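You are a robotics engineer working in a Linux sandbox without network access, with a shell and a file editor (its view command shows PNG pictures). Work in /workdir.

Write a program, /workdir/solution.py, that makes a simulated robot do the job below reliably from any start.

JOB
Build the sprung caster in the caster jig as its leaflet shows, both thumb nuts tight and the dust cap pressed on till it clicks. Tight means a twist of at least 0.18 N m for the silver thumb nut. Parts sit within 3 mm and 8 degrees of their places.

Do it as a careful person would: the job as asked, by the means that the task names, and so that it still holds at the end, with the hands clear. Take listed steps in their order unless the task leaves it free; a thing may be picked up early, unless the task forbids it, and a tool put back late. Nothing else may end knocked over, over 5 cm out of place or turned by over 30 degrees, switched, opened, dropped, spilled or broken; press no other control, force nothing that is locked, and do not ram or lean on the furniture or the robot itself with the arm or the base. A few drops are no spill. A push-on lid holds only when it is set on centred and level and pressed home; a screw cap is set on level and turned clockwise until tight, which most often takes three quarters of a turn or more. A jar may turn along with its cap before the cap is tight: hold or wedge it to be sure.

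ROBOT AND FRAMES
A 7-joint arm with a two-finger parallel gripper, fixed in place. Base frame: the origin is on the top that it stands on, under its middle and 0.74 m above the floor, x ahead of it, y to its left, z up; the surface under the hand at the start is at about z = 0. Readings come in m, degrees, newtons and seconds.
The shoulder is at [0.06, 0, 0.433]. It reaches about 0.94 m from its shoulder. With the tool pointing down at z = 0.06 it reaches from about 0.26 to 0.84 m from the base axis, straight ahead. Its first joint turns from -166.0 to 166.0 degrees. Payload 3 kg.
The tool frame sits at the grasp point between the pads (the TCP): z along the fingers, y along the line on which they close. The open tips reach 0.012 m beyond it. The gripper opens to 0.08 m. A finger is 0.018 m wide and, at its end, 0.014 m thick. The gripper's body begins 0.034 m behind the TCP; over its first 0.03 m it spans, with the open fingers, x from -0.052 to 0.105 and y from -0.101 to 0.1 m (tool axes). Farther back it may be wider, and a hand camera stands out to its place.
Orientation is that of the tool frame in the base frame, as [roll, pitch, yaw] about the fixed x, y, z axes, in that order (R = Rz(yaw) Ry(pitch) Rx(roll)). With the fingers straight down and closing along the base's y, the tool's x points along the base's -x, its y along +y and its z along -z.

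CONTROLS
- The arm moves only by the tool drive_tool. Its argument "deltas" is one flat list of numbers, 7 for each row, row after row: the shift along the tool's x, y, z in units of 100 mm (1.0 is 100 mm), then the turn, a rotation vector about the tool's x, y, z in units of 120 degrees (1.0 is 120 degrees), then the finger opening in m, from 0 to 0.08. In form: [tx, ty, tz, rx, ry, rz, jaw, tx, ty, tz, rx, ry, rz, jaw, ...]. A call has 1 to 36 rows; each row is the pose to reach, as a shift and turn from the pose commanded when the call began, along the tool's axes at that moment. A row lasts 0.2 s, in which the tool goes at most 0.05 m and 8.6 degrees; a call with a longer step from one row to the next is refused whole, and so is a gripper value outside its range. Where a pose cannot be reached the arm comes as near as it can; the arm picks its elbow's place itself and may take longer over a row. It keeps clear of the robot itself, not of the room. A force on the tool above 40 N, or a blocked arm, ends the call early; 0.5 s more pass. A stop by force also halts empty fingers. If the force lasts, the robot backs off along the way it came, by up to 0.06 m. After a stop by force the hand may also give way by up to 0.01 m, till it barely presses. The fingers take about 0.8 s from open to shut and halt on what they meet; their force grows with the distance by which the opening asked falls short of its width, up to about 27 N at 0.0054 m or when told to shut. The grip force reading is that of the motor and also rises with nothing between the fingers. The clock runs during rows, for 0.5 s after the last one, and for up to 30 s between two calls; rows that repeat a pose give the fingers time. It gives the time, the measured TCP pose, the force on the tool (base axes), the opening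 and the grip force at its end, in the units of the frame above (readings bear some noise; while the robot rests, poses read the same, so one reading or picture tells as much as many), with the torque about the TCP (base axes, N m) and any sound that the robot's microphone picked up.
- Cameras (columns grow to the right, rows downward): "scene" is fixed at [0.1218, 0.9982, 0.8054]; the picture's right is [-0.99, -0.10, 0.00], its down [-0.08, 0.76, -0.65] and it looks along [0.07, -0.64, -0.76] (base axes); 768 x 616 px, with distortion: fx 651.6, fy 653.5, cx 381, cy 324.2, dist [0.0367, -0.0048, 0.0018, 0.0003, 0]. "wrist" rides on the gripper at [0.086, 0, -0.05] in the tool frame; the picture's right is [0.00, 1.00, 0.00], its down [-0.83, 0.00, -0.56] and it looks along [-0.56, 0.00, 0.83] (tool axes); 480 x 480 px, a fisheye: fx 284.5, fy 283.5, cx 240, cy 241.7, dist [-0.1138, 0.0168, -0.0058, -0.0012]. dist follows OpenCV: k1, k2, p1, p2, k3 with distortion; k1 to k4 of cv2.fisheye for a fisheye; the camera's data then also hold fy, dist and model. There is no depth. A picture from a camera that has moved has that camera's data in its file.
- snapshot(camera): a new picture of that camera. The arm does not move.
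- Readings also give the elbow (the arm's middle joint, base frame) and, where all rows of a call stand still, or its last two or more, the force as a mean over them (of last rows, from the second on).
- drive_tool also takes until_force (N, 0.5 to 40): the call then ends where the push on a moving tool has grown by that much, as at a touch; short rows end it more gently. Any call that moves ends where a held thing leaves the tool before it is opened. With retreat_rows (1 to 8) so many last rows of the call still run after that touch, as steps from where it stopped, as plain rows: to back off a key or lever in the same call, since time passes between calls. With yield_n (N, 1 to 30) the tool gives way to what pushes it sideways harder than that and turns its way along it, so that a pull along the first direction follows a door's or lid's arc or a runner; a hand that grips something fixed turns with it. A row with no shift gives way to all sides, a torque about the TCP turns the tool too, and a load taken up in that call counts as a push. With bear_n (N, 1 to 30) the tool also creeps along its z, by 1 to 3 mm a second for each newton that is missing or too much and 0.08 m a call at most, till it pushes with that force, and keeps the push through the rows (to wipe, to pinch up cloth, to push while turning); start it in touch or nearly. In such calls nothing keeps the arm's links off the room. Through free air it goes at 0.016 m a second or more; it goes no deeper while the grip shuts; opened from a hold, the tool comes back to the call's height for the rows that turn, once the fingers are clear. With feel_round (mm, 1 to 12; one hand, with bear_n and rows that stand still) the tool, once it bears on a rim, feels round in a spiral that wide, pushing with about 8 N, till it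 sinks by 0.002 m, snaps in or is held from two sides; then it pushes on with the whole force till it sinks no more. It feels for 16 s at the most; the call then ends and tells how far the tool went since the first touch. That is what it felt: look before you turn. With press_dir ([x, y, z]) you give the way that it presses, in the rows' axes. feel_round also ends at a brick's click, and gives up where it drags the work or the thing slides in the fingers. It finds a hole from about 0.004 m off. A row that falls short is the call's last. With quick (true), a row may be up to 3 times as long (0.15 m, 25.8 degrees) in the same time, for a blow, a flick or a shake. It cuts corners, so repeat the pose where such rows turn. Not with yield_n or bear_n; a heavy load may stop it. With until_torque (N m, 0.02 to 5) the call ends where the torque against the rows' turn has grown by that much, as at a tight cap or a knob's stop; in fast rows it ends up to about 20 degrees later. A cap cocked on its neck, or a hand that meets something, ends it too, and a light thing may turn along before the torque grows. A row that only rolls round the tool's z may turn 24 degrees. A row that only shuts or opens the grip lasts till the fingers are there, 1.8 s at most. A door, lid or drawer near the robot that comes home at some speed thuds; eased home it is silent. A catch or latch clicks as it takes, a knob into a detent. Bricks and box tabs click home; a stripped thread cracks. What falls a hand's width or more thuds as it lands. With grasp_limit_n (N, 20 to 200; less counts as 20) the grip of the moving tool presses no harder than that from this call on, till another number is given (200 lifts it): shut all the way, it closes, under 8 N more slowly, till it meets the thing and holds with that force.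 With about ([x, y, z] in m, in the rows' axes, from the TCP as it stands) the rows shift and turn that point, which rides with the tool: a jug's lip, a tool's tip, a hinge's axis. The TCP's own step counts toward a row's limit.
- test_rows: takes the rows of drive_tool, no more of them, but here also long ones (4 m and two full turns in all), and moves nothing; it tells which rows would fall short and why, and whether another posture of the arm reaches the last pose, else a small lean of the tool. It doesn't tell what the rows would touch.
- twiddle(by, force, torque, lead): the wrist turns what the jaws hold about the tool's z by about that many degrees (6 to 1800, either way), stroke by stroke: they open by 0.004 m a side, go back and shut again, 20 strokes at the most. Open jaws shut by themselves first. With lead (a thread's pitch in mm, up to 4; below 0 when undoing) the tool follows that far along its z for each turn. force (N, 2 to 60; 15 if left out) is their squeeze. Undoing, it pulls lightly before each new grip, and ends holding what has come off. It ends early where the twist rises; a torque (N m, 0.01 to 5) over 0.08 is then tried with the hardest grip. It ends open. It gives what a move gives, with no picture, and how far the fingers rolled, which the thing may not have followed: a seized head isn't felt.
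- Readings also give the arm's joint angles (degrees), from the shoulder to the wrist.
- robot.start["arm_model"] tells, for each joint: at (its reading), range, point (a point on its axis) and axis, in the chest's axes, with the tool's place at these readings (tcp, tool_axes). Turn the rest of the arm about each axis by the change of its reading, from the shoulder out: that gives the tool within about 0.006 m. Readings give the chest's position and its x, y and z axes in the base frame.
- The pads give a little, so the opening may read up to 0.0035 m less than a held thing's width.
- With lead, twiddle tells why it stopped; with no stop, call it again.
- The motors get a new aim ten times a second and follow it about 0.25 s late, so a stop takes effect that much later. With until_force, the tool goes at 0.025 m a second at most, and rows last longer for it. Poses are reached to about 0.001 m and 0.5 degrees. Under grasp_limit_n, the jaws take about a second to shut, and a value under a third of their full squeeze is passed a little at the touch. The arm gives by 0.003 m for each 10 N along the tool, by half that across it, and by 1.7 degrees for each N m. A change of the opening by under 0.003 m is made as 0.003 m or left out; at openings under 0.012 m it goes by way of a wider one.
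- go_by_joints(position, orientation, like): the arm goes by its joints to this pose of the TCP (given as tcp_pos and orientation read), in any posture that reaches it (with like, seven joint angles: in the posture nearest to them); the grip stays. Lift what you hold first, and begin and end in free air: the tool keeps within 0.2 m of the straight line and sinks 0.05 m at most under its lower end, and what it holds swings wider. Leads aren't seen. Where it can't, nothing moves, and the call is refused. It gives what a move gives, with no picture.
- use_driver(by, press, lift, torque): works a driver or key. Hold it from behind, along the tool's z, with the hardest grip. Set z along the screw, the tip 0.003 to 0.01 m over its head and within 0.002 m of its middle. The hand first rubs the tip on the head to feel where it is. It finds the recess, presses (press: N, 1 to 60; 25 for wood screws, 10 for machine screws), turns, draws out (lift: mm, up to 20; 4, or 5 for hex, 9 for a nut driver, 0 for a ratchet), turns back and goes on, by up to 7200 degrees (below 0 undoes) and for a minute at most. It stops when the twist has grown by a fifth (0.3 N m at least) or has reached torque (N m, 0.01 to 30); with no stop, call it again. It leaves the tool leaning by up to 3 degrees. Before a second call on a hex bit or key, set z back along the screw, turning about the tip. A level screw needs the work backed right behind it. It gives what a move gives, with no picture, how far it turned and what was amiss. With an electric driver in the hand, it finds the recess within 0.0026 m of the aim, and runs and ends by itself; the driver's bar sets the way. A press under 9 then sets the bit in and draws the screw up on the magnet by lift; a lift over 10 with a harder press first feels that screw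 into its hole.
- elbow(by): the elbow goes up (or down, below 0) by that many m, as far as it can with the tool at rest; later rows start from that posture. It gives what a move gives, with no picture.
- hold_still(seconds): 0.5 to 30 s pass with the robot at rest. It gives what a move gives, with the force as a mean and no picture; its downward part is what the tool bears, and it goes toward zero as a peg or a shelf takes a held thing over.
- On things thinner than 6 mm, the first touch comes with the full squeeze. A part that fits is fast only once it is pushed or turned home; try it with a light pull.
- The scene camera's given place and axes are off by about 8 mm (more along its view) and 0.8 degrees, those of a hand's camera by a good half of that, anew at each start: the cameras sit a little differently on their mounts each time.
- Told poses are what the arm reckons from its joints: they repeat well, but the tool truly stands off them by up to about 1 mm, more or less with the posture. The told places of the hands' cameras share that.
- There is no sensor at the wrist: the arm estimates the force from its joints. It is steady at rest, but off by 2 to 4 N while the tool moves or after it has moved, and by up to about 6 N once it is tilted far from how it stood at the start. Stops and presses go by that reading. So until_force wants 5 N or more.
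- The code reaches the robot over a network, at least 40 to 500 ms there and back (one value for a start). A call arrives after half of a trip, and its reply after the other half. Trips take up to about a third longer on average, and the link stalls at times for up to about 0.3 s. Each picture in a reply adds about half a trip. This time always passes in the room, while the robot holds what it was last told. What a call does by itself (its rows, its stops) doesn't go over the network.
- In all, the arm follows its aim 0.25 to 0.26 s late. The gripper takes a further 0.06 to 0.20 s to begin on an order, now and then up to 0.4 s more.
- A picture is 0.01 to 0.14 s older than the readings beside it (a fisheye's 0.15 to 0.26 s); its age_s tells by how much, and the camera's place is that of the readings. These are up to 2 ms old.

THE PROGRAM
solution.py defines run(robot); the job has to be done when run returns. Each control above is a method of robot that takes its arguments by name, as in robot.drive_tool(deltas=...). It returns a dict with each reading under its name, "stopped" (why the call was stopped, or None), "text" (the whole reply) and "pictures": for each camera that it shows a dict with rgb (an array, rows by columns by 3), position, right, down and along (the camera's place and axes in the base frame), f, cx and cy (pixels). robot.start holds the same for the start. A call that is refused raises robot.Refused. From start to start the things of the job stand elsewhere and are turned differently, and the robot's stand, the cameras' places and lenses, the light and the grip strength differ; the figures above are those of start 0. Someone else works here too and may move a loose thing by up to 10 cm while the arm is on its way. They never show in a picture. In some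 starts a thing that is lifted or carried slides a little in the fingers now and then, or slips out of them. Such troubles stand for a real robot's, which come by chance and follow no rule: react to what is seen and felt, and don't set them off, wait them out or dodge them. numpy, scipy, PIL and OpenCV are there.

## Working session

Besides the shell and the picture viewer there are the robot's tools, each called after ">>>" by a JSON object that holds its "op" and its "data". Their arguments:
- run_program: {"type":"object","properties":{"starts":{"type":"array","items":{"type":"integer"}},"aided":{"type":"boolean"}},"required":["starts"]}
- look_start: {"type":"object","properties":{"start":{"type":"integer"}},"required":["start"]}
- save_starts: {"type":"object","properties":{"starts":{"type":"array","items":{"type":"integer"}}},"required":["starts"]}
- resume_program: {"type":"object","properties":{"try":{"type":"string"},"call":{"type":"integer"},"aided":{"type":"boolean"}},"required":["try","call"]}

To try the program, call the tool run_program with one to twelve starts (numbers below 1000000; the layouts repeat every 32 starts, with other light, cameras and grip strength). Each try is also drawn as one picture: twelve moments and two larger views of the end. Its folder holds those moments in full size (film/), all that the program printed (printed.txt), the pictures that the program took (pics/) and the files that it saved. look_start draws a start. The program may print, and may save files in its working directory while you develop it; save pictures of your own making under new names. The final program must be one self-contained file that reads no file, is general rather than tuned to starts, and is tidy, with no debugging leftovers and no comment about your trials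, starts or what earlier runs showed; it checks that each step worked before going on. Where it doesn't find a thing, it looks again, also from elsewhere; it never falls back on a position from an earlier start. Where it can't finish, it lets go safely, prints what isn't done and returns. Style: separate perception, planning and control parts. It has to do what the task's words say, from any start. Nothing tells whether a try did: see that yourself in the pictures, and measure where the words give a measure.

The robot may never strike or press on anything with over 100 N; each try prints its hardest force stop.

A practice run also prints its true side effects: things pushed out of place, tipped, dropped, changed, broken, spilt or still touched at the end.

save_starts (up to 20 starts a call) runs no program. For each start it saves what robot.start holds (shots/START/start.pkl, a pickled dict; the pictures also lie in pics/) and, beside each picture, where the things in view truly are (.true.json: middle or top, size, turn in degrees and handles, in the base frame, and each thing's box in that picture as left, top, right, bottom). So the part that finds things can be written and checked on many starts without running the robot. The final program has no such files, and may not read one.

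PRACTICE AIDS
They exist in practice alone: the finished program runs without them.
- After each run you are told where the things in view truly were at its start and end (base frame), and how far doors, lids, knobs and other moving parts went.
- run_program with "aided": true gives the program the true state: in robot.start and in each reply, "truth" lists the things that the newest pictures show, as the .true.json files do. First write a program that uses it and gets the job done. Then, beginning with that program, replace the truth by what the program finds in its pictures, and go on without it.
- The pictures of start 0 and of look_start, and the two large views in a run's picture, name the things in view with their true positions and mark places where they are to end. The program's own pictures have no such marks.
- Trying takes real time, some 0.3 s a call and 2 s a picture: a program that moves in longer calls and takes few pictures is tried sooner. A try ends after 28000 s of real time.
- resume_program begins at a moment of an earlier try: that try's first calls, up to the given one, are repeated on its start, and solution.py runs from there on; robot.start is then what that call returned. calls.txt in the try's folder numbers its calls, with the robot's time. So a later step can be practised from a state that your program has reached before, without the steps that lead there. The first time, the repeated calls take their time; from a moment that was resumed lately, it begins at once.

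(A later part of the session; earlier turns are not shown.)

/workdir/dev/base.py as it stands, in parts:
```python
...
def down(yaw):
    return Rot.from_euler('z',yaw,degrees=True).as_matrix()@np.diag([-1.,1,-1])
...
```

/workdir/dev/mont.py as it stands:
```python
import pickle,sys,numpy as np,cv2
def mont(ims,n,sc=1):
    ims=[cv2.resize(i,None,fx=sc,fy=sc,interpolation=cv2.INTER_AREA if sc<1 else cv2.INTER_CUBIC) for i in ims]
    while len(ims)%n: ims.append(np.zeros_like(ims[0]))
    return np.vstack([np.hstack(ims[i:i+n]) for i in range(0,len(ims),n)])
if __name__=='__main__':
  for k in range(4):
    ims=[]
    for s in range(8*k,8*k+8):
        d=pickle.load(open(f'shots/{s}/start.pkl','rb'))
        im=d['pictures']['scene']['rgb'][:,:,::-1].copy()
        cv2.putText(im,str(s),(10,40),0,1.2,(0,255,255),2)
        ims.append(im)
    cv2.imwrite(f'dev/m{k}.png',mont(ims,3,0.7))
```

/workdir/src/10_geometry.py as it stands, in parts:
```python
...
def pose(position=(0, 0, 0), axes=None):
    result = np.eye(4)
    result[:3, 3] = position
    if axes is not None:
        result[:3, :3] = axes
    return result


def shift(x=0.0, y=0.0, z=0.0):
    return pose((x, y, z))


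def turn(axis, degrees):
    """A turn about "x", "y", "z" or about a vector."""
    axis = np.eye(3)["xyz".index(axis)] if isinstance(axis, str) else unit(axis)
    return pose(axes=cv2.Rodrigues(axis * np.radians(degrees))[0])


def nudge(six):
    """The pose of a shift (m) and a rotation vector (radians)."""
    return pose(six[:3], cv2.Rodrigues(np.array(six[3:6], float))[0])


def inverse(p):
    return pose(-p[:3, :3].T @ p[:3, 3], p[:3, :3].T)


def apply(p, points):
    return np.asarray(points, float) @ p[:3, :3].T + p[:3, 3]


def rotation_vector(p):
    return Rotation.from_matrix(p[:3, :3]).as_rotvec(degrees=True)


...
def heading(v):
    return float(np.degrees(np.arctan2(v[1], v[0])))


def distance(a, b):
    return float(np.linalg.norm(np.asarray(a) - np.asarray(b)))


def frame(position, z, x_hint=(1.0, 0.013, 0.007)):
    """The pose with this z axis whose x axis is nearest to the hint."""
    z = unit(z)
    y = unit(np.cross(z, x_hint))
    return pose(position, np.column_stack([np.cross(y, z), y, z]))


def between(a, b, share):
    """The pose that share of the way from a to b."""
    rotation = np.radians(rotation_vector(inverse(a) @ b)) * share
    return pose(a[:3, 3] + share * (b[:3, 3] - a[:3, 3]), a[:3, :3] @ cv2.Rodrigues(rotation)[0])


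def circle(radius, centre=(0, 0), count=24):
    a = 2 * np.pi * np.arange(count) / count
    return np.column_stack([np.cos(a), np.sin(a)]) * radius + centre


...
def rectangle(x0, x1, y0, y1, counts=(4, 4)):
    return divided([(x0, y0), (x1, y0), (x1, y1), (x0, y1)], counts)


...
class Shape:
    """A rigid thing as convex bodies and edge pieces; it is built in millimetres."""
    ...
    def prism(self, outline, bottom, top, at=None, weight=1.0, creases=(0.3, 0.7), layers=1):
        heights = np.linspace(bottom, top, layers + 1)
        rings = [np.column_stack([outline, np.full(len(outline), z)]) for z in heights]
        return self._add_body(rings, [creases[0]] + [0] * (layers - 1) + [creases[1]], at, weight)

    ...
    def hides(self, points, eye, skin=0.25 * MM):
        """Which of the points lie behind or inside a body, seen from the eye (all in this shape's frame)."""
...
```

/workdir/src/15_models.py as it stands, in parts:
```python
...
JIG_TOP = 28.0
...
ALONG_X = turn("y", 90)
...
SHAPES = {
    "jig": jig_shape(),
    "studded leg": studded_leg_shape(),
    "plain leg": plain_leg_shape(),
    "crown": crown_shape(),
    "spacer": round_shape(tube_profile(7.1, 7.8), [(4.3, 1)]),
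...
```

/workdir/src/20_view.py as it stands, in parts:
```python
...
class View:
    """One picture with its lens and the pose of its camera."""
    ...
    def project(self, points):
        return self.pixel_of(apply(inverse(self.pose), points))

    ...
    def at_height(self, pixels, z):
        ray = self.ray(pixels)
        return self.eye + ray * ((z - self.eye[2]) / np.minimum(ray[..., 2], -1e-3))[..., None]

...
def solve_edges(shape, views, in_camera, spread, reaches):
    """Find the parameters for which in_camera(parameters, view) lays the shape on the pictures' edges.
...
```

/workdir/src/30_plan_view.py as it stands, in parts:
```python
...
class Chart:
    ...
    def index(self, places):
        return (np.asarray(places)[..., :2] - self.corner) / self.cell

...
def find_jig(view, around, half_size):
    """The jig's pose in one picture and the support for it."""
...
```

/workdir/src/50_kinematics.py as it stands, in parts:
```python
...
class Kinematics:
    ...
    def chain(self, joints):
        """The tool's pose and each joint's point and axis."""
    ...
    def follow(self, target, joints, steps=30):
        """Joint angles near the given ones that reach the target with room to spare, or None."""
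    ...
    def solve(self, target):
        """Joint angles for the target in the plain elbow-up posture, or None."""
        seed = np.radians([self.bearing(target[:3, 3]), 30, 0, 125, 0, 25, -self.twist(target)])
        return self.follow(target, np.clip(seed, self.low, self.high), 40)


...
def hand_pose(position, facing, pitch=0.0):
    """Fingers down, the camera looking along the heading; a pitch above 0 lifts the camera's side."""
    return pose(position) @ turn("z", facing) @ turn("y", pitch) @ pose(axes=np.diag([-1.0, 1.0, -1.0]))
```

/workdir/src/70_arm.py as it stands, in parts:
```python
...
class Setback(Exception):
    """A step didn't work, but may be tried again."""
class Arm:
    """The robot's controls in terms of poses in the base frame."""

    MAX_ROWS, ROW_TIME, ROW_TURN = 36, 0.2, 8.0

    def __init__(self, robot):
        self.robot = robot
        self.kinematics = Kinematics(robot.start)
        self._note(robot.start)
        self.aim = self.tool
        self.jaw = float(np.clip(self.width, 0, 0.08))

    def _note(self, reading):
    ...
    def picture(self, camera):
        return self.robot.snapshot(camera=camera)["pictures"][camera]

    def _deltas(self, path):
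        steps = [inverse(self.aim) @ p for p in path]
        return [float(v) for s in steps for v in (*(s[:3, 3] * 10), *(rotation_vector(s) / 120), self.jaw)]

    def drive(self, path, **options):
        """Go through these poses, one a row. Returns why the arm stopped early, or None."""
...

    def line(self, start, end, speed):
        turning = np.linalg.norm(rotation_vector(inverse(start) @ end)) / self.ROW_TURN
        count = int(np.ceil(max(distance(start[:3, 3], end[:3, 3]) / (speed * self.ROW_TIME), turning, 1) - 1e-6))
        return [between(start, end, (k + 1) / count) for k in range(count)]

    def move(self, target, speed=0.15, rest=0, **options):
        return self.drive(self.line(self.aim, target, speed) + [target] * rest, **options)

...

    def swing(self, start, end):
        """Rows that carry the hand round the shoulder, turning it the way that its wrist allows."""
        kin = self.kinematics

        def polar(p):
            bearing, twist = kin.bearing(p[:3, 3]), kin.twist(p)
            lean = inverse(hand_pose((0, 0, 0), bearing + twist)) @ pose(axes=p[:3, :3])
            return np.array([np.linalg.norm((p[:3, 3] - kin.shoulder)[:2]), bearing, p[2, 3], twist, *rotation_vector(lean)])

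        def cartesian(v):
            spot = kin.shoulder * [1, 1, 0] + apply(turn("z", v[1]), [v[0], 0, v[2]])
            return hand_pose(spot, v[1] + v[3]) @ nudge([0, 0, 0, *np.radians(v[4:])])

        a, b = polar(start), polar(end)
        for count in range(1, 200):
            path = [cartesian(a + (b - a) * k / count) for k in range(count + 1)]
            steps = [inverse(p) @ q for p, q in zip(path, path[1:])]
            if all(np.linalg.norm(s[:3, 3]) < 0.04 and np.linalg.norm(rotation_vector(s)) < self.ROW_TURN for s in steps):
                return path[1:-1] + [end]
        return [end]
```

View /workdir/dev/v.png

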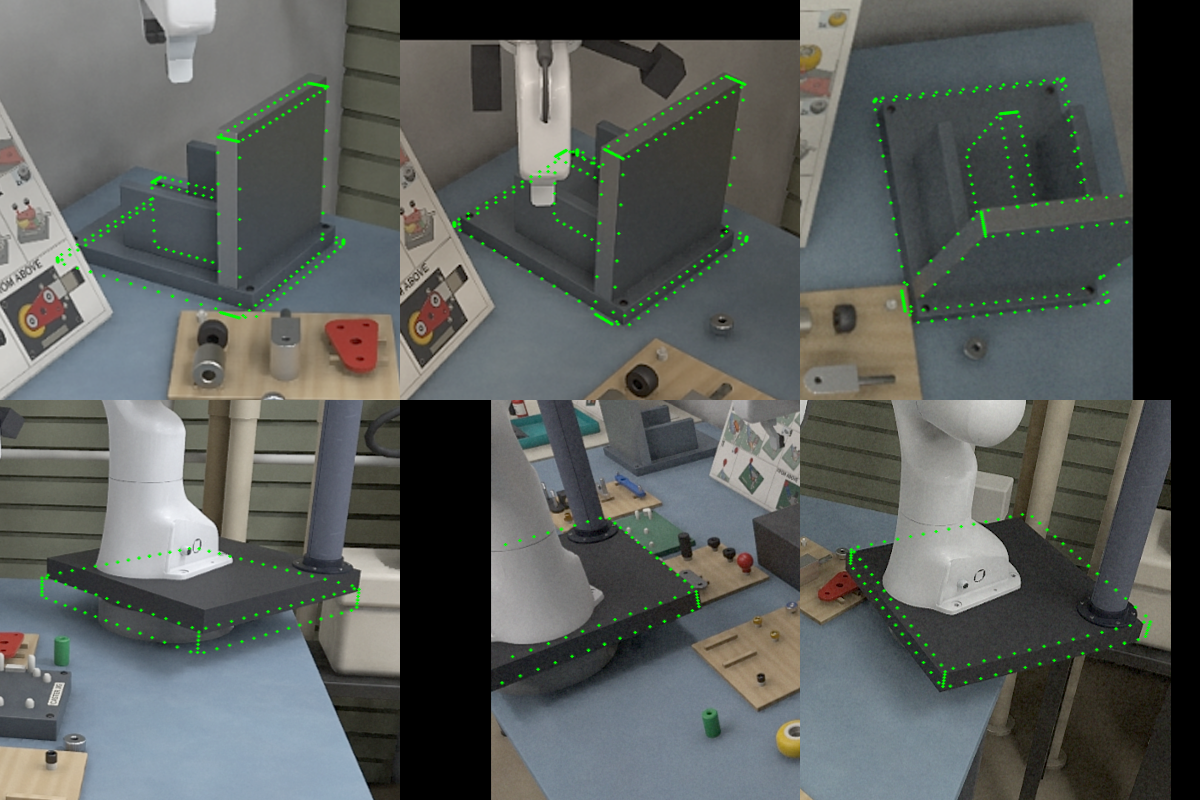

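```bash
cd /workdir; cat >> src/15_models.py <<'E'

LEAFLET_LEAN = 58.6
SHAPES["leaflet"] = Shape().prism(rectangle(-210, 210, 0, 305, (30, 24)), -2, 0, creases=(0, 0),
                                  at=shift(y=-0.0965, z=0.002) @ turn("x", LEAFLET_LEAN))

# Blocks are (x0, x1, y0, y1, z0, z1). What is bolted to the bench with the jig is given in the jig's frame,
# the robot's own stand in the base frame and the hand in the tool's frame.
FIXTURES = [(-538, -237, 148, 487, 0, 102), (345, 572, 166, 446, 0, 18), (345, 560, 180, 215, 0, 205),
            (375, 545, 210, 400, 0, 125)]
WALLS = [(-700, 620, 505, 515, 0, 600), (612, 622, -450, 505, 0, 600)]
STAND = [(-210, 152, -133, 220, 58, 102), (-110, 110, -110, 110, 0, 58), (-90, 140, -75, 90, 100, 400)]
HAND_BODY = [(-23, 23, -101, 101, -100, -34), (-53, -23, -17, 17, -90, -36), (23, 80, -8, 8, -100, -66),
             (-47, 47, -47, 47, -270, -100), (-36, 36, -96, 102, -165, -100)]
CAMERA_HOUSING = ((-16, 16, -16, 16, -28, 0), shift(0.086, 0, -0.05) @ turn("y", -34.2))
FINGER = [(-9.3, 9.3, 0, 14.5, -9, 12), (-10, 10, 3, 21, -18, -9), (-11, 11, 6, 28, -34, -18)]


def finger_blocks(opening):
    half = opening / MM / 2
    return [(x0, x1, *sorted((side * (half + y0), side * (half + y1))), z0, z1)
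            for x0, x1, y0, y1, z0, z1 in FINGER for side in (-1, 1)]


def block_shape(blocks):
    shape = Shape()
    for x0, x1, y0, y1, z0, z1 in blocks:
        shape.prism(rectangle(x0, x1, y0, y1, (1, 1)), z0, z1)
    return shape


def block_surface(block, spacing):
    """Points all over a block's faces, in metres."""
    ticks = [np.linspace(a, b, int((b - a) / spacing) + 2) for a, b in np.reshape(block, (3, 2))]
    grid = np.stack(np.meshgrid(*ticks, indexing="ij"), -1)
    outer = np.ones(grid.shape[:3], bool)
    outer[1:-1, 1:-1, 1:-1] = False
    return grid[outer] * MM


# Where the kitting boards hold their parts, in the board's frame.
KIT = {
    "wide board": [("spacer", shift(-0.080, 0, 0.022)), ("spacer", shift(-0.025, 0, 0.022)),
                   ("bearing", shift(-0.080, 0.070, 0.0215)), ("bearing", shift(-0.025, 0.070, 0.0215)),
                   ("tube", shift(0.062, -0.080, 0.023))],
    "narrow board": [("plain leg", shift(-0.0325, -0.0745, 0.018)), ("crown", shift(-0.040, 0, 0.010)),
                     ("barrel", shift(-0.054, 0.075, 0.0256) @ ALONG_X), ("cap", shift(0.005, 0.075, 0.0256) @ ALONG_X)],
}
E
cat > src/40_bench.py <<'E'


# =============================================================================
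# What is known about the bench
# =============================================================================

class Thing:
    def __init__(self, kind, where):
        self.kind, self.pose = kind, where
        self.shape = SHAPES[kind]
        self.fitted = False

    @property
    def middle(self):
        points = self.shape.points
        return apply(self.pose, (points.min(0) + points.max(0)) / 2)


class Bench:
    """The jig, the furniture round it and the things found so far."""

    def __init__(self, jig):
        self.jig = jig
        self.things = []

    def all(self, kind, fitted=False):
        return [t for t in self.things if t.kind == kind and t.fitted == fitted]

    def boards(self):
        return [t for t in self.things if t.kind in KIT]

    def leaflet_poses(self):
        """Where the leaflet stands or, while it hasn't been seen, the foremost places where it might."""
        guesses = [self.jig @ shift(x, 0.3) @ turn("z", a) for x in (-0.03, 0.12) for a in (-12, 12)]
        return [t.pose for t in self.all("leaflet")] or guesses

    def floor(self, places):
        """The height of the bench, a board or the jig under these places."""
        places = np.asarray(places, float)
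        height = np.zeros(places.shape[:-1])
        for shape, where in [(b.shape, b.pose) for b in self.boards()] + [(SHAPES["jig"], self.jig)]:
            size = shape.bodies[0][1].max(0)
            local = (places[..., :2] - where[:2, 3]) @ where[:2, :2]
            height = np.where((np.abs(local) <= size[:2]).all(-1), size[2], height)
        return height

    def blockers(self):
        """Large things that may stand in the way of a look."""
        leaflets = [(t.shape, t.pose) for t in self.all("leaflet")]
        return [(FIXTURE_SHAPE, self.jig), (STAND_SHAPE, np.eye(4))] + leaflets


FIXTURE_SHAPE, STAND_SHAPE = block_shape(FIXTURES), block_shape(STAND)
E
cat > src/55_clearance.py <<'E'


# =============================================================================
# Planning: keeping clear of things
# =============================================================================

FIXTURE_POINTS = np.vstack([block_surface(b, 12) for b in FIXTURES] + [block_surface(b, 35) for b in WALLS])
STAND_POINTS = np.vstack([block_surface(b, 12) for b in STAND])
LEAFLET_POINTS = apply(shift(y=-0.0965) @ turn("x", LEAFLET_LEAN), block_surface((-210, 210, 0, 310, -1, 0), 14))
RAILS = {"wide board": [(-83, -77, -104, -44, 10, 18), (-44, -38, -104, -44, 10, 18)],
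         "narrow board": [(-24, -17, -104, -44, 10, 18), (15, 22, -104, -44, 10, 18)]}


def box_of(block, where=np.eye(4)):
    """A block as the pose of its middle and its half sizes."""
    limits = np.reshape(block, (3, 2)) * MM
    return where @ pose(limits.mean(1)), (limits[:, 1] - limits[:, 0]) / 2


class Obstacles:
    """Everything that the hand must keep off, as points with the gap that each of them needs."""

    FURNITURE_GAP, LOOSE_GAP, FITTED_GAP, FLOOR_GAP = 0.008, 0.003, 0.0015, 0.0018
    CORNERS = np.array([(x, y, z) for x in (-1, 1) for y in (-1, 1) for z in (-1, 1)])

    def __init__(self, bench, without=()):
        self.bench = bench
        groups = [(apply(bench.jig, FIXTURE_POINTS), self.FURNITURE_GAP), (STAND_POINTS, self.FURNITURE_GAP),
                  (apply(bench.jig, SHAPES["jig"].points), self.FITTED_GAP)]
        groups += [(apply(where, LEAFLET_POINTS), 0.015) for where in bench.leaflet_poses()]
        for thing in bench.things:
            if thing.kind in KIT:
                rim = np.vstack([block_surface(b, 4) for b in RAILS[thing.kind]] + [thing.shape.points])
                groups.append((apply(thing.pose, rim), self.FITTED_GAP))
            elif thing.kind != "leaflet" and thing not in without:
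                groups.append((apply(thing.pose, thing.shape.points), self.FITTED_GAP if thing.fitted else self.LOOSE_GAP))
        self.points = np.vstack([points for points, _ in groups])
        self.gaps = np.concatenate([np.full(len(points), gap) for points, gap in groups])

    def room(self, tool, opening, load=None):
        """By how much the hand (and a load, given as points in the tool's frame) is farther off than it must be."""
        boxes = [box_of(b) for b in HAND_BODY + finger_blocks(opening)] + [box_of(*CAMERA_HOUSING)]
        if load is not None:
            boxes.append((pose((load.min(0) + load.max(0)) / 2), np.ptp(load, axis=0) / 2))
        local = apply(inverse(tool), self.points)
        near = (np.abs(local - (0.03, 0, -0.1)) < (0.13, 0.14, 0.21)).all(1)
        local, gaps = local[near], self.gaps[near]
        corners = apply(tool, np.vstack([apply(middle, self.CORNERS * half) for middle, half in boxes]))
        room = (corners[:, 2] - self.bench.floor(corners)).min() - self.FLOOR_GAP
        for middle, half in boxes if len(local) else ():
            outside = np.abs(apply(inverse(middle), local)) - half
            apart = np.linalg.norm(np.maximum(outside, 0), axis=1) + np.minimum(outside.max(1), 0)
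            room = min(room, (apart - gaps).min())
        return float(room)

    def arm_is_clear(self, kinematics, joints):
        """Whether the wrist and the forearm keep off the furniture."""
        _, points, _ = kinematics.chain(joints)
        tall = self.points[self.points[:, 2] > 0.05]
        spine = [points[5] + share * (points[3] - points[5]) for share in (0, 0.15, 0.3)]
        return all(p[2] > 0.085 and np.linalg.norm(tall - p, axis=1).min() > 0.085 for p in spine)
E
python3 - <<'E'
s=open('src/70_arm.py').read()
i=s.index('    def swing')
s=s[:i].rstrip()+'\n'
s=s.replace('''    def line(self, start, end, speed):
        turning = np.linalg.norm(rotation_vector(inverse(start) @ end)) / self.ROW_TURN
        count = int(np.ceil(max(distance(start[:3, 3], end[:3, 3]) / (speed * self.ROW_TIME), turning, 1) - 1e-6))
        return [between(start, end, (k + 1) / count) for k in range(count)]

''','''    def can_drive(self, path):
        """Ask the robot whether it would get through these poses."""
        picked = np.unique(np.linspace(0, len(path) - 1, min(len(path), 30)).round().astype(int))
        try:
            reply = self.robot.test_rows(deltas=self._deltas([path[k] for k in picked]))
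        except self.robot.Refused:
            return True
        return "would fall short" not in reply["text"]

''').replace("self.line(","line(").replace("    MAX_ROWS, ROW_TIME, ROW_TURN = 36, 0.2, 8.0\n","    MAX_ROWS = 36\n")
open('src/70_arm.py','w').write(s)
E
cat > src/60_routes.py <<'E'


# =============================================================================
# Planning: routes and places to look from
# =============================================================================

ROW_TIME, ROW_TURN = 0.2, 8.0
CAMERA_PLACE, CAMERA_TILT = np.array([0.086, 0.0, -0.05]), 34.2


def line(start, end, speed):
    """The rows of a straight move."""
    turning = np.linalg.norm(rotation_vector(inverse(start) @ end)) / ROW_TURN
    count = int(np.ceil(max(distance(start[:3, 3], end[:3, 3]) / (speed * ROW_TIME), turning, 1) - 1e-6))
    return [between(start, end, (k + 1) / count) for k in range(count)]


def looking_at(point, facing, pitch, slant, range_):
    """The tool's pose from which the camera sees the point that far off, slant degrees from straight down."""
    hand = hand_pose((0, 0, 0), facing, pitch)
    sight = apply(turn("z", facing) @ turn("y", -slant), -UP)
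    return pose(np.asarray(point) - range_ * sight - apply(hand, CAMERA_PLACE)) @ hand


class Router:
    """Finds ways for the hand that the arm can follow and that touch nothing."""

    def __init__(self, kinematics):
        self.kinematics = kinematics

    def _polar(self, tool):
        """Radius, bearing, height, twist and lean: in these terms a straight line swings round the shoulder."""
        kin = self.kinematics
        bearing, twist = kin.bearing(tool[:3, 3]), kin.twist(tool)
        lean = rotation_vector(inverse(hand_pose((0, 0, 0), bearing + twist)) @ pose(axes=tool[:3, :3]))
        return np.array([distance(tool[:2, 3], kin.shoulder[:2]), bearing, tool[2, 3], twist, *lean])

    def _cartesian(self, polar):
        radius, bearing, height, twist, *lean = polar
        spot = self.kinematics.shoulder * [1, 1, 0] + apply(turn("z", bearing), [radius, 0, height])
        return hand_pose(spot, bearing + twist) @ nudge([0, 0, 0, *np.radians(lean)])

    def _swing(self, a, b, speed):
        count = 1
        while True:
            path = [self._cartesian(a + (b - a) * k / count) for k in range(count + 1)]
            steps = [inverse(p) @ q for p, q in zip(path, path[1:])]
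            excess = max(max(np.linalg.norm(s[:3, 3]) / (speed * ROW_TIME), np.linalg.norm(rotation_vector(s)) / ROW_TURN)
                         for s in steps)
            if excess <= 1:
                return path[1:]
            count = int(np.ceil(count * excess))

    def reaches(self, obstacles, tool):
        joints = self.kinematics.solve(tool)
        return joints is not None and obstacles.arm_is_clear(self.kinematics, joints)

    def _passable(self, obstacles, start, path, opening, load):
        """Room to spare is asked for everywhere but close to the two ends."""
        ends = [(p[:3, 3], obstacles.room(p, opening, load)) for p in (start, path[-1])]
        joints = self.kinematics.solve(start)
        for before, tool in zip([start] + path, path):
            for probe in (between(before, tool, 0.5), tool):
                needed = min([0.012] + [min(room, 0.012) - 0.002 + 0.1 * distance(probe[:3, 3], end) for end, room in ends])
                if obstacles.room(probe, opening, load) < needed:
                    return False
            joints = self.kinematics.solve(tool) if joints is None else self.kinematics.follow(tool, joints)
            if joints is None or not obstacles.arm_is_clear(self.kinematics, joints):
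                return False
        return True

    def routes(self, obstacles, start, goal, opening, load=None, speed=0.2):
        """Clear ways from start to goal as rows, the most direct first."""
        a, b = self._polar(start), self._polar(goal)
        options = [[]]
        for height in (0.13, 0.17, 0.22, 0.28, 0.34):
            for near, far, upright in ((0.0, 1.0, 1), (0.33, 0.70, 1), (0.36, 0.62, 0)):
                vias = [np.array([np.clip(p[0], near, far), p[1], max(p[2], height), p[3], *p[4:] * upright]) for p in (a, b)]
                if not any(np.allclose(vias, other) for other in [[a, b]] + options[1:]):
                    options.append(vias)
        for vias in options:
            stops = [a] + vias + [b]
            legs = [self._swing(p, q, speed) for p, q in zip(stops, stops[1:]) if not np.allclose(p, q)]
            path = [tool for leg in legs for tool in leg][:-1] + [goal]
            if self._passable(obstacles, start, path, opening, load):
                yield path

    def viewpoints(self, obstacles, point, facing, range_, slant=10.0, opening=0.08):
        """Tool poses that give a clear sight of the point, those nearest to the wished view first."""
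        wishes = [(abs(swing) / 60 + abs(pitch) / 25 + abs(more_slant) / 15 + farther / 0.04, swing, pitch, more_slant, farther)
                  for swing in range(-180, 180, 30) for pitch in (0, -15, 15, -30) for more_slant in (0, 15, 30)
                  for farther in (0, 0.04, 0.09)]
        blockers = obstacles.bench.blockers()
        surround = np.asarray(point) + np.vstack([np.column_stack([circle(0.02, count=6), np.zeros(6)]), [0, 0, 0]])
        for _, swing, pitch, more_slant, farther in sorted(wishes):
            if not -18 < CAMERA_TILT - pitch - slant - more_slant < 34:
                continue
            tool = looking_at(point, facing + swing, pitch, slant + more_slant, range_ + farther)
            eye = apply(tool, CAMERA_PLACE)
            hidden = sum(shape.hides(apply(inverse(where), surround), apply(inverse(where), eye)) for shape, where in blockers)
            if hidden[-1] or np.count_nonzero(hidden) > 2 or tool[2, 3] < 0.1:
                continue
            if obstacles.room(tool, opening) > 0.012 and self.reaches(obstacles, tool):
                yield tool
E
cat > src/25_hand_view.py <<'E'


def hand_view(picture, tool, opening, correction):
    """A picture of the hand's camera, with the lens's black rim and the gripper marked as not the bench."""
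    view = View(picture, correction)
    rows, columns = np.indices(view.usable.shape)
    pixels = np.stack([columns, rows], -1)[::4, ::4]
    sight = view.ray(pixels)
    in_tool = sight @ tool[:3, :3]
    eye = apply(inverse(tool), view.eye)
    on_body = (eye[2] + 0.032) * -in_tool[..., 0] + (eye[0] - 0.023) * in_tool[..., 2] < 0
    lit = sight @ view.pose[:3, 2] > np.cos(np.radians(57))
    view.usable &= cv2.resize((lit & ~on_body).astype(np.uint8), view.usable.shape[::-1], interpolation=cv2.INTER_NEAREST)
    view.blockers.append((block_shape(finger_blocks(opening - 0.001)), tool))
    view.tool = tool
    return view


def calibrate(views, jig):
    """How the hand's camera truly sits on its mount, and the jig's exact pose, from several views of the jig."""
    def in_camera(values, view):
        return inverse(view.told @ nudge(values[:6])) @ jig @ shift(*values[6:9]) @ turn("z", np.degrees(values[9]))

    spread = [0.006] * 3 + [0.015] * 3 + [0.01, 0.01, 0.00015, 0.03]
    values, support = solve_edges(SHAPES["jig"], views, in_camera, spread, (10, 8, 6, 4, 3, 2, 2, 2))
    return nudge(values[:6]), jig @ shift(*values[6:9]) @ turn("z", np.degrees(values[9])), support
E
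cat > src/75_rig.py <<'E'


class Rig:
    """The arm with its cameras, moving about the bench without touching anything."""

    def __init__(self, robot):
        self.arm = Arm(robot)
        self.router = Router(self.arm.kinematics)
        self.correction = np.eye(4)
        self.bench = None
        self.held, self.in_hand = None, None

    def obstacles(self, *without):
        return Obstacles(self.bench, (self.held, *without))

    def load(self):
        return None if self.held is None else apply(self.in_hand, self.held.shape.points)

    def snap(self):
        view = hand_view(self.arm.picture("wrist"), self.arm.tool, self.arm.width, self.correction)
        if self.bench is not None:
            view.blockers += self.bench.blockers()
        return view

    def travel(self, goal, onward=()):
        """Go to the goal, if there is a clear way from which the arm could also go onward. Tells whether it went."""
        routes = self.router.routes(self.obstacles(), self.arm.aim, goal, max(self.arm.jaw, self.arm.width), self.load())
        for _, path in zip(range(4), routes):
            if self.arm.can_drive(path + list(onward)):
                stop = self.arm.drive(path + [goal] * 2)
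                if stop:
                    raise Setback(f"the arm stopped on its way: {stop}")
                return True
        return False

    def look(self, point, facing=None, range_=0.17, slant=10.0):
        """A picture of the point from the best place that the hand can get to."""
        facing = heading(-self.arm.aim[:3, 0]) if facing is None else facing
        viewpoints = self.router.viewpoints(self.obstacles(), point, facing, range_, slant, self.arm.jaw)
        for _, tool in zip(range(10), viewpoints):
            if self.travel(tool):
                return self.snap()
        raise Setback("there is no place to look from")

    def calibrate(self):
        """Look at the jig from several sides, to learn its pose and how the hand's camera sits."""
        top = apply(self.bench.jig, [0, 0, JIG_TOP * MM])
        bearing = self.arm.kinematics.bearing(top)
        views = []
        for twist, pitch, slant, range_ in ((0, 0, 20, 0.2), (-70, -15, 40, 0.19), (-70, 25, 0, 0.17), (0, 25, 10, 0.16),
                                            (20, -15, 45, 0.2), (80, 20, 5, 0.17), (120, 0, 25, 0.18)):
            tool = looking_at(top, bearing + twist, pitch, slant, range_)
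            if self.obstacles().room(tool, self.arm.jaw) > 0.01 and self.travel(tool):
                views.append(self.snap())
        if len(views) < 4:
            raise Setback("the jig can't be seen from enough sides")
        jig, _ = find_jig(views[0], top, 0.06)
        self.correction, self.bench.jig, support = calibrate(views, shift(*jig[:2, 3]) @ turn("z", heading(jig[:3, 0])))
        if support < 0.5:
            raise Setback("the pictures of the jig don't agree")
        for view in views:
            view.pose = view.told @ self.correction
        return views
E
cat > dev/devlib.py <<'E'
from lib import *
KINDS={'studded fork leg':'studded leg','plain fork leg':'plain leg','gold axle spacer':'spacer','blue-sealed bearing':'bearing','black crush tube':'tube','yellow urethane wheel':'wheel','green bumper':'bumper','fork crown':'crown','stem barrel':'barrel','silver thumb nut':'nut','black dust cap':'cap','caster leaflet':'leaflet','narrow caster kitting board':'narrow board','wide caster kitting board':'wide board'}
def truth_things(T):
    out=[]
    for t in T:
        k=KINDS.get(t['name']);c=np.array(t['centre']);Y=turn('z',t['yaw'])
        if k=='tube': b=pose(c*[1,1,0])@Y@shift(-.062,.08);out.append(Thing('wide board',b));out+=[Thing(n,b@p) for n,p in KIT['wide board']]
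        if k=='plain leg': b=pose(c*[1,1,0])@Y@shift(0,.069);out.append(Thing('narrow board',b));out+=[Thing(n,b@p) for n,p in KIT['narrow board']]
        if k=='studded leg': out.append(Thing(k,pose(c)@Y@shift(-.0322,-.0052,-.0315)))
        if k in('wheel','bumper','nut'): out.append(Thing(k,pose(c)))
        if k=='leaflet': out.append(Thing(k,pose(c*[1,1,0])@Y))
    return out
def save_view(v,name,**extra):
    v._slopes=None; d=dict(v.__dict__); d['blockers']=[]; d.update(extra); pickle.dump(d,open(name+'.vw','wb'))
def load_view(f):
    v=View.__new__(View); v.__dict__.update(pickle.load(open(f,'rb')))
    if v.fisheye: v.blockers=[(block_shape(finger_blocks(getattr(v,'opening',0.08)-0.001)),v.tool)]
    return v
def start_rig(robot):
    rig=Rig(robot);sc=View(robot.start['pictures']['scene'])
    J,_=find_jig(sc,sc.at_height(sc.centre,0),0.35)
    p=sc.at_height(sc.project(apply(J,[0,0,.028])),.028)
    rig.bench=Bench(shift(*p[:2])@turn('z',heading(J[:3,0])))
    return rig
E
cat > solution.py <<'E'
import sys; sys.path.insert(0,'/workdir/dev')
from devlib import *
def run(robot):
    t=time.time()
    rig=start_rig(robot)
    V=rig.calibrate()
    print(len(V),rig.correction[:3,3]*1000,rotation_vector(rig.correction),rig.bench.jig[:3,3]*1000,heading(rig.bench.jig[:3,0]),time.time()-t)
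    for k,v in enumerate(V):
        q,s=fit(SHAPES['jig'],[v],rig.bench.jig,(.01,.01,.01,.001,.001,3),(3,2,2)); print((q[:3,3]-rig.bench.jig[:3,3])*1000,round(s,2));save_view(v,f'cal{k}')
    pickle.dump((rig.correction,rig.bench.jig),open('cal.pkl','wb'))
    print(robot.test_rows(deltas=[0,0,0,0,0,0,0.08])['text'])
E
```

```text
(no output)
```

>>> {"op": "run_program", "data": {"starts": [10], "aided": true}}

```text
start 10: the program ran to its end; ended at 23 s after 22 calls; force stops 0; side effects: none; picture: runs/010_start10/film.png
truly, at the start (base frame, m): studded fork leg middle [0.446, 0.293, 0.032], turned -78.0 degrees; plain fork leg middle [0.316, -0.051, 0.021], turned -122.0 degrees; gold axle spacer middle [0.678, 0.404, 0.022], turned -123.0 degrees; blue-sealed bearing middle [0.737, 0.366, 0.022], turned -123.0 degrees; gold axle spacer middle [0.648, 0.358, 0.022], turned -123.0 degrees; blue-sealed bearing middle [0.707, 0.32, 0.022], turned -123.0 degrees; black crush tube middle [0.534, 0.328, 0.023], turned -123.0 degrees; yellow urethane wheel middle [0.589, 0.115, 0.015], turned 1.0 degrees; green bumper middle [0.485, 0.004, 0.02], turned 164.0 degrees; fork crown middle [0.376, -0.085, 0.03], turned 79.0 degrees; stem barrel middle [0.467, -0.082, 0.026], turned -137.0 degrees; silver thumb nut middle [0.716, 0.163, 0.008], turned -154.0 degrees; silver thumb nut middle [0.252, 0.119, 0.008], turned 91.0 degrees; black dust cap middle [0.435, -0.132, 0.026], turned 64.0 degrees; caster leaflet middle [0.707, -0.118, 0.133], turned -136.0 degrees; narrow caster kitting board middle [0.375, -0.088, 0.012], turned -122.0 degrees
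truly, at the end (base frame, m): studded fork leg middle [0.446, 0.293, 0.032], turned -78.0 degrees; plain fork leg middle [0.316, -0.051, 0.021], turned -122.0 degrees; gold axle spacer middle [0.678, 0.404, 0.022], turned -123.0 degrees; blue-sealed bearing middle [0.737, 0.366, 0.022], turned -123.0 degrees; gold axle spacer middle [0.648, 0.358, 0.022], turned -123.0 degrees; blue-sealed bearing middle [0.707, 0.32, 0.022], turned -123.0 degrees; black crush tube middle [0.534, 0.328, 0.023], turned -123.0 degrees; yellow urethane wheel middle [0.589, 0.115, 0.015], turned 1.0 degrees; green bumper middle [0.485, 0.004, 0.02], turned 164.0 degrees; fork crown middle [0.376, -0.085, 0.03], turned 79.0 degrees; stem barrel middle [0.467, -0.082, 0.026], turned -137.0 degrees; silver thumb nut middle [0.716, 0.163, 0.008], turned -154.0 degrees; silver thumb nut middle [0.252, 0.119, 0.008], turned 91.0 degrees; wide caster kitting board middle [0.635, 0.337, 0.012], turned -123.0 degrees; narrow caster kitting board middle [0.375, -0.088, 0.012], turned -122.0 degrees; caster leaflet middle [0.707, -0.118, 0.133], turned -136.0 degrees
7 [ 0.8001 -1.8545  6.6784] [-0.2872  0.1801 -0.4583] [474.606  152.4582  -0.3876] -135.1690540599658 29.650464296340942
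[ 0.0435 -0.0976 -0.0922] 0.79
[ 0.1888  0.3251 -0.0367] 0.87
[ 0.0317 -0.2214 -0.1678] 0.86
[-0.1049 -0.1256  0.1162] 0.8
[-0.0097  0.0288 -0.0419] 0.82
[-0.1448  0.0441  0.1172] 0.84
[ 0.1946  0.1698 -0.0255] 0.81
every row is in reach
```

```bash
cd /workdir && ls -la . src dev && wc -l src/*.py
```

```text
.:
total 40
drwxr-xr-x  8 agent agent 4096 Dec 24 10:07 .
drwxr-xr-x 22 root  root  4096 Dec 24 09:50 ..
drwxr-xr-x  3 agent agent 4096 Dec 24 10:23 dev
drwxr-xr-x  2 agent agent 4096 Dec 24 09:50 pics
drwxr-xr-x 10 agent agent 4096 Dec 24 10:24 runs
drwxr-xr-x 34 agent agent 4096 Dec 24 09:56 shots
-rw-r--r--  1 agent agent  612 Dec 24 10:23 solution.py
drwxr-xr-x  2 agent agent 4096 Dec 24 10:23 src
drwxr-xr-x  3 agent agent 4096 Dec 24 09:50 start0

dev:
total 13356
drwxr-xr-x 3 agent agent    4096 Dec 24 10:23 .
drwxr-xr-x 8 agent agent    4096 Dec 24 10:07 ..
drwxr-xr-x 2 agent agent    4096 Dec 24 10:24 __pycache__
-rw-r--r-- 1 agent agent    1931 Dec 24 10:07 ba_jig.py
-rw-r--r-- 1 agent agent    4903 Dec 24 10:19 ba_parts.py
-rw-r--r-- 1 agent agent    3888 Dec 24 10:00 base.py
-rw-r--r-- 1 agent agent     440 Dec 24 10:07 cal3.pkl
-rw-r--r-- 1 agent agent    1700 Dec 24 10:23 devlib.py
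-rw-r--r-- 1 agent agent     653 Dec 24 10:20 furn.py
-rw-r--r-- 1 agent agent    1465 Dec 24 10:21 furn2.py
-rw-r--r-- 1 agent agent    5306 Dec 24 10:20 jigs.pkl
-rw-r--r-- 1 agent agent     761 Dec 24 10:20 jigs.py
-rw-r--r-- 1 agent agent    2664 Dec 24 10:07 lib.py
-rw-r--r-- 1 agent agent 2570799 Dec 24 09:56 m0.png
-rw-r--r-- 1 agent agent 2658170 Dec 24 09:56 m1.png
-rw-r--r-- 1 agent agent 2700473 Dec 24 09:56 m2.png
-rw-r--r-- 1 agent agent 2529843 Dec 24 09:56 m3.png
-rw-r--r-- 1 agent agent     633 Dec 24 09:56 mont.py
-rw-r--r-- 1 agent agent    1052 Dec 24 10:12 rect.py
-rw-r--r-- 1 agent agent     818 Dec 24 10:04 show.py
-rw-r--r-- 1 agent agent     800 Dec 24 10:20 tr.py
-rw-r--r-- 1 agent agent 1257769 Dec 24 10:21 v.png
-rw-r--r-- 1 agent agent 1869072 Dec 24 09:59 v2.png

src:
total 72
drwxr-xr-x 2 agent agent 4096 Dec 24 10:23 .
drwxr-xr-x 8 agent agent 4096 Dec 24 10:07 ..
-rw-r--r-- 1 agent agent 7608 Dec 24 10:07 10_geometry.py
-rw-r--r-- 1 agent agent 6867 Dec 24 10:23 15_models.py
-rw-r--r-- 1 agent agent 8340 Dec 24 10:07 20_view.py
-rw-r--r-- 1 agent agent 1361 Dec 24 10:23 25_hand_view.py
-rw-r--r-- 1 agent agent 3266 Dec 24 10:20 30_plan_view.py
-rw-r--r-- 1 agent agent 1986 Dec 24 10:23 40_bench.py
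-rw-r--r-- 1 agent agent 3655 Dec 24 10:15 50_kinematics.py
-rw-r--r-- 1 agent agent 3576 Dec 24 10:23 55_clearance.py
-rw-r--r-- 1 agent agent 5691 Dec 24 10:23 60_routes.py
-rw-r--r-- 1 agent agent 2949 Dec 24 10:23 70_arm.py
-rw-r--r-- 1 agent agent 2984 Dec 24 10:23 75_rig.py
  184 src/10_geometry.py
  152 src/15_models.py
  164 src/20_view.py
   26 src/25_hand_view.py
   67 src/30_plan_view.py
   53 src/40_bench.py
   73 src/50_kinematics.py
   61 src/55_clearance.py
  104 src/60_routes.py
   73 src/70_arm.py
   63 src/75_rig.py
 1020 total
```

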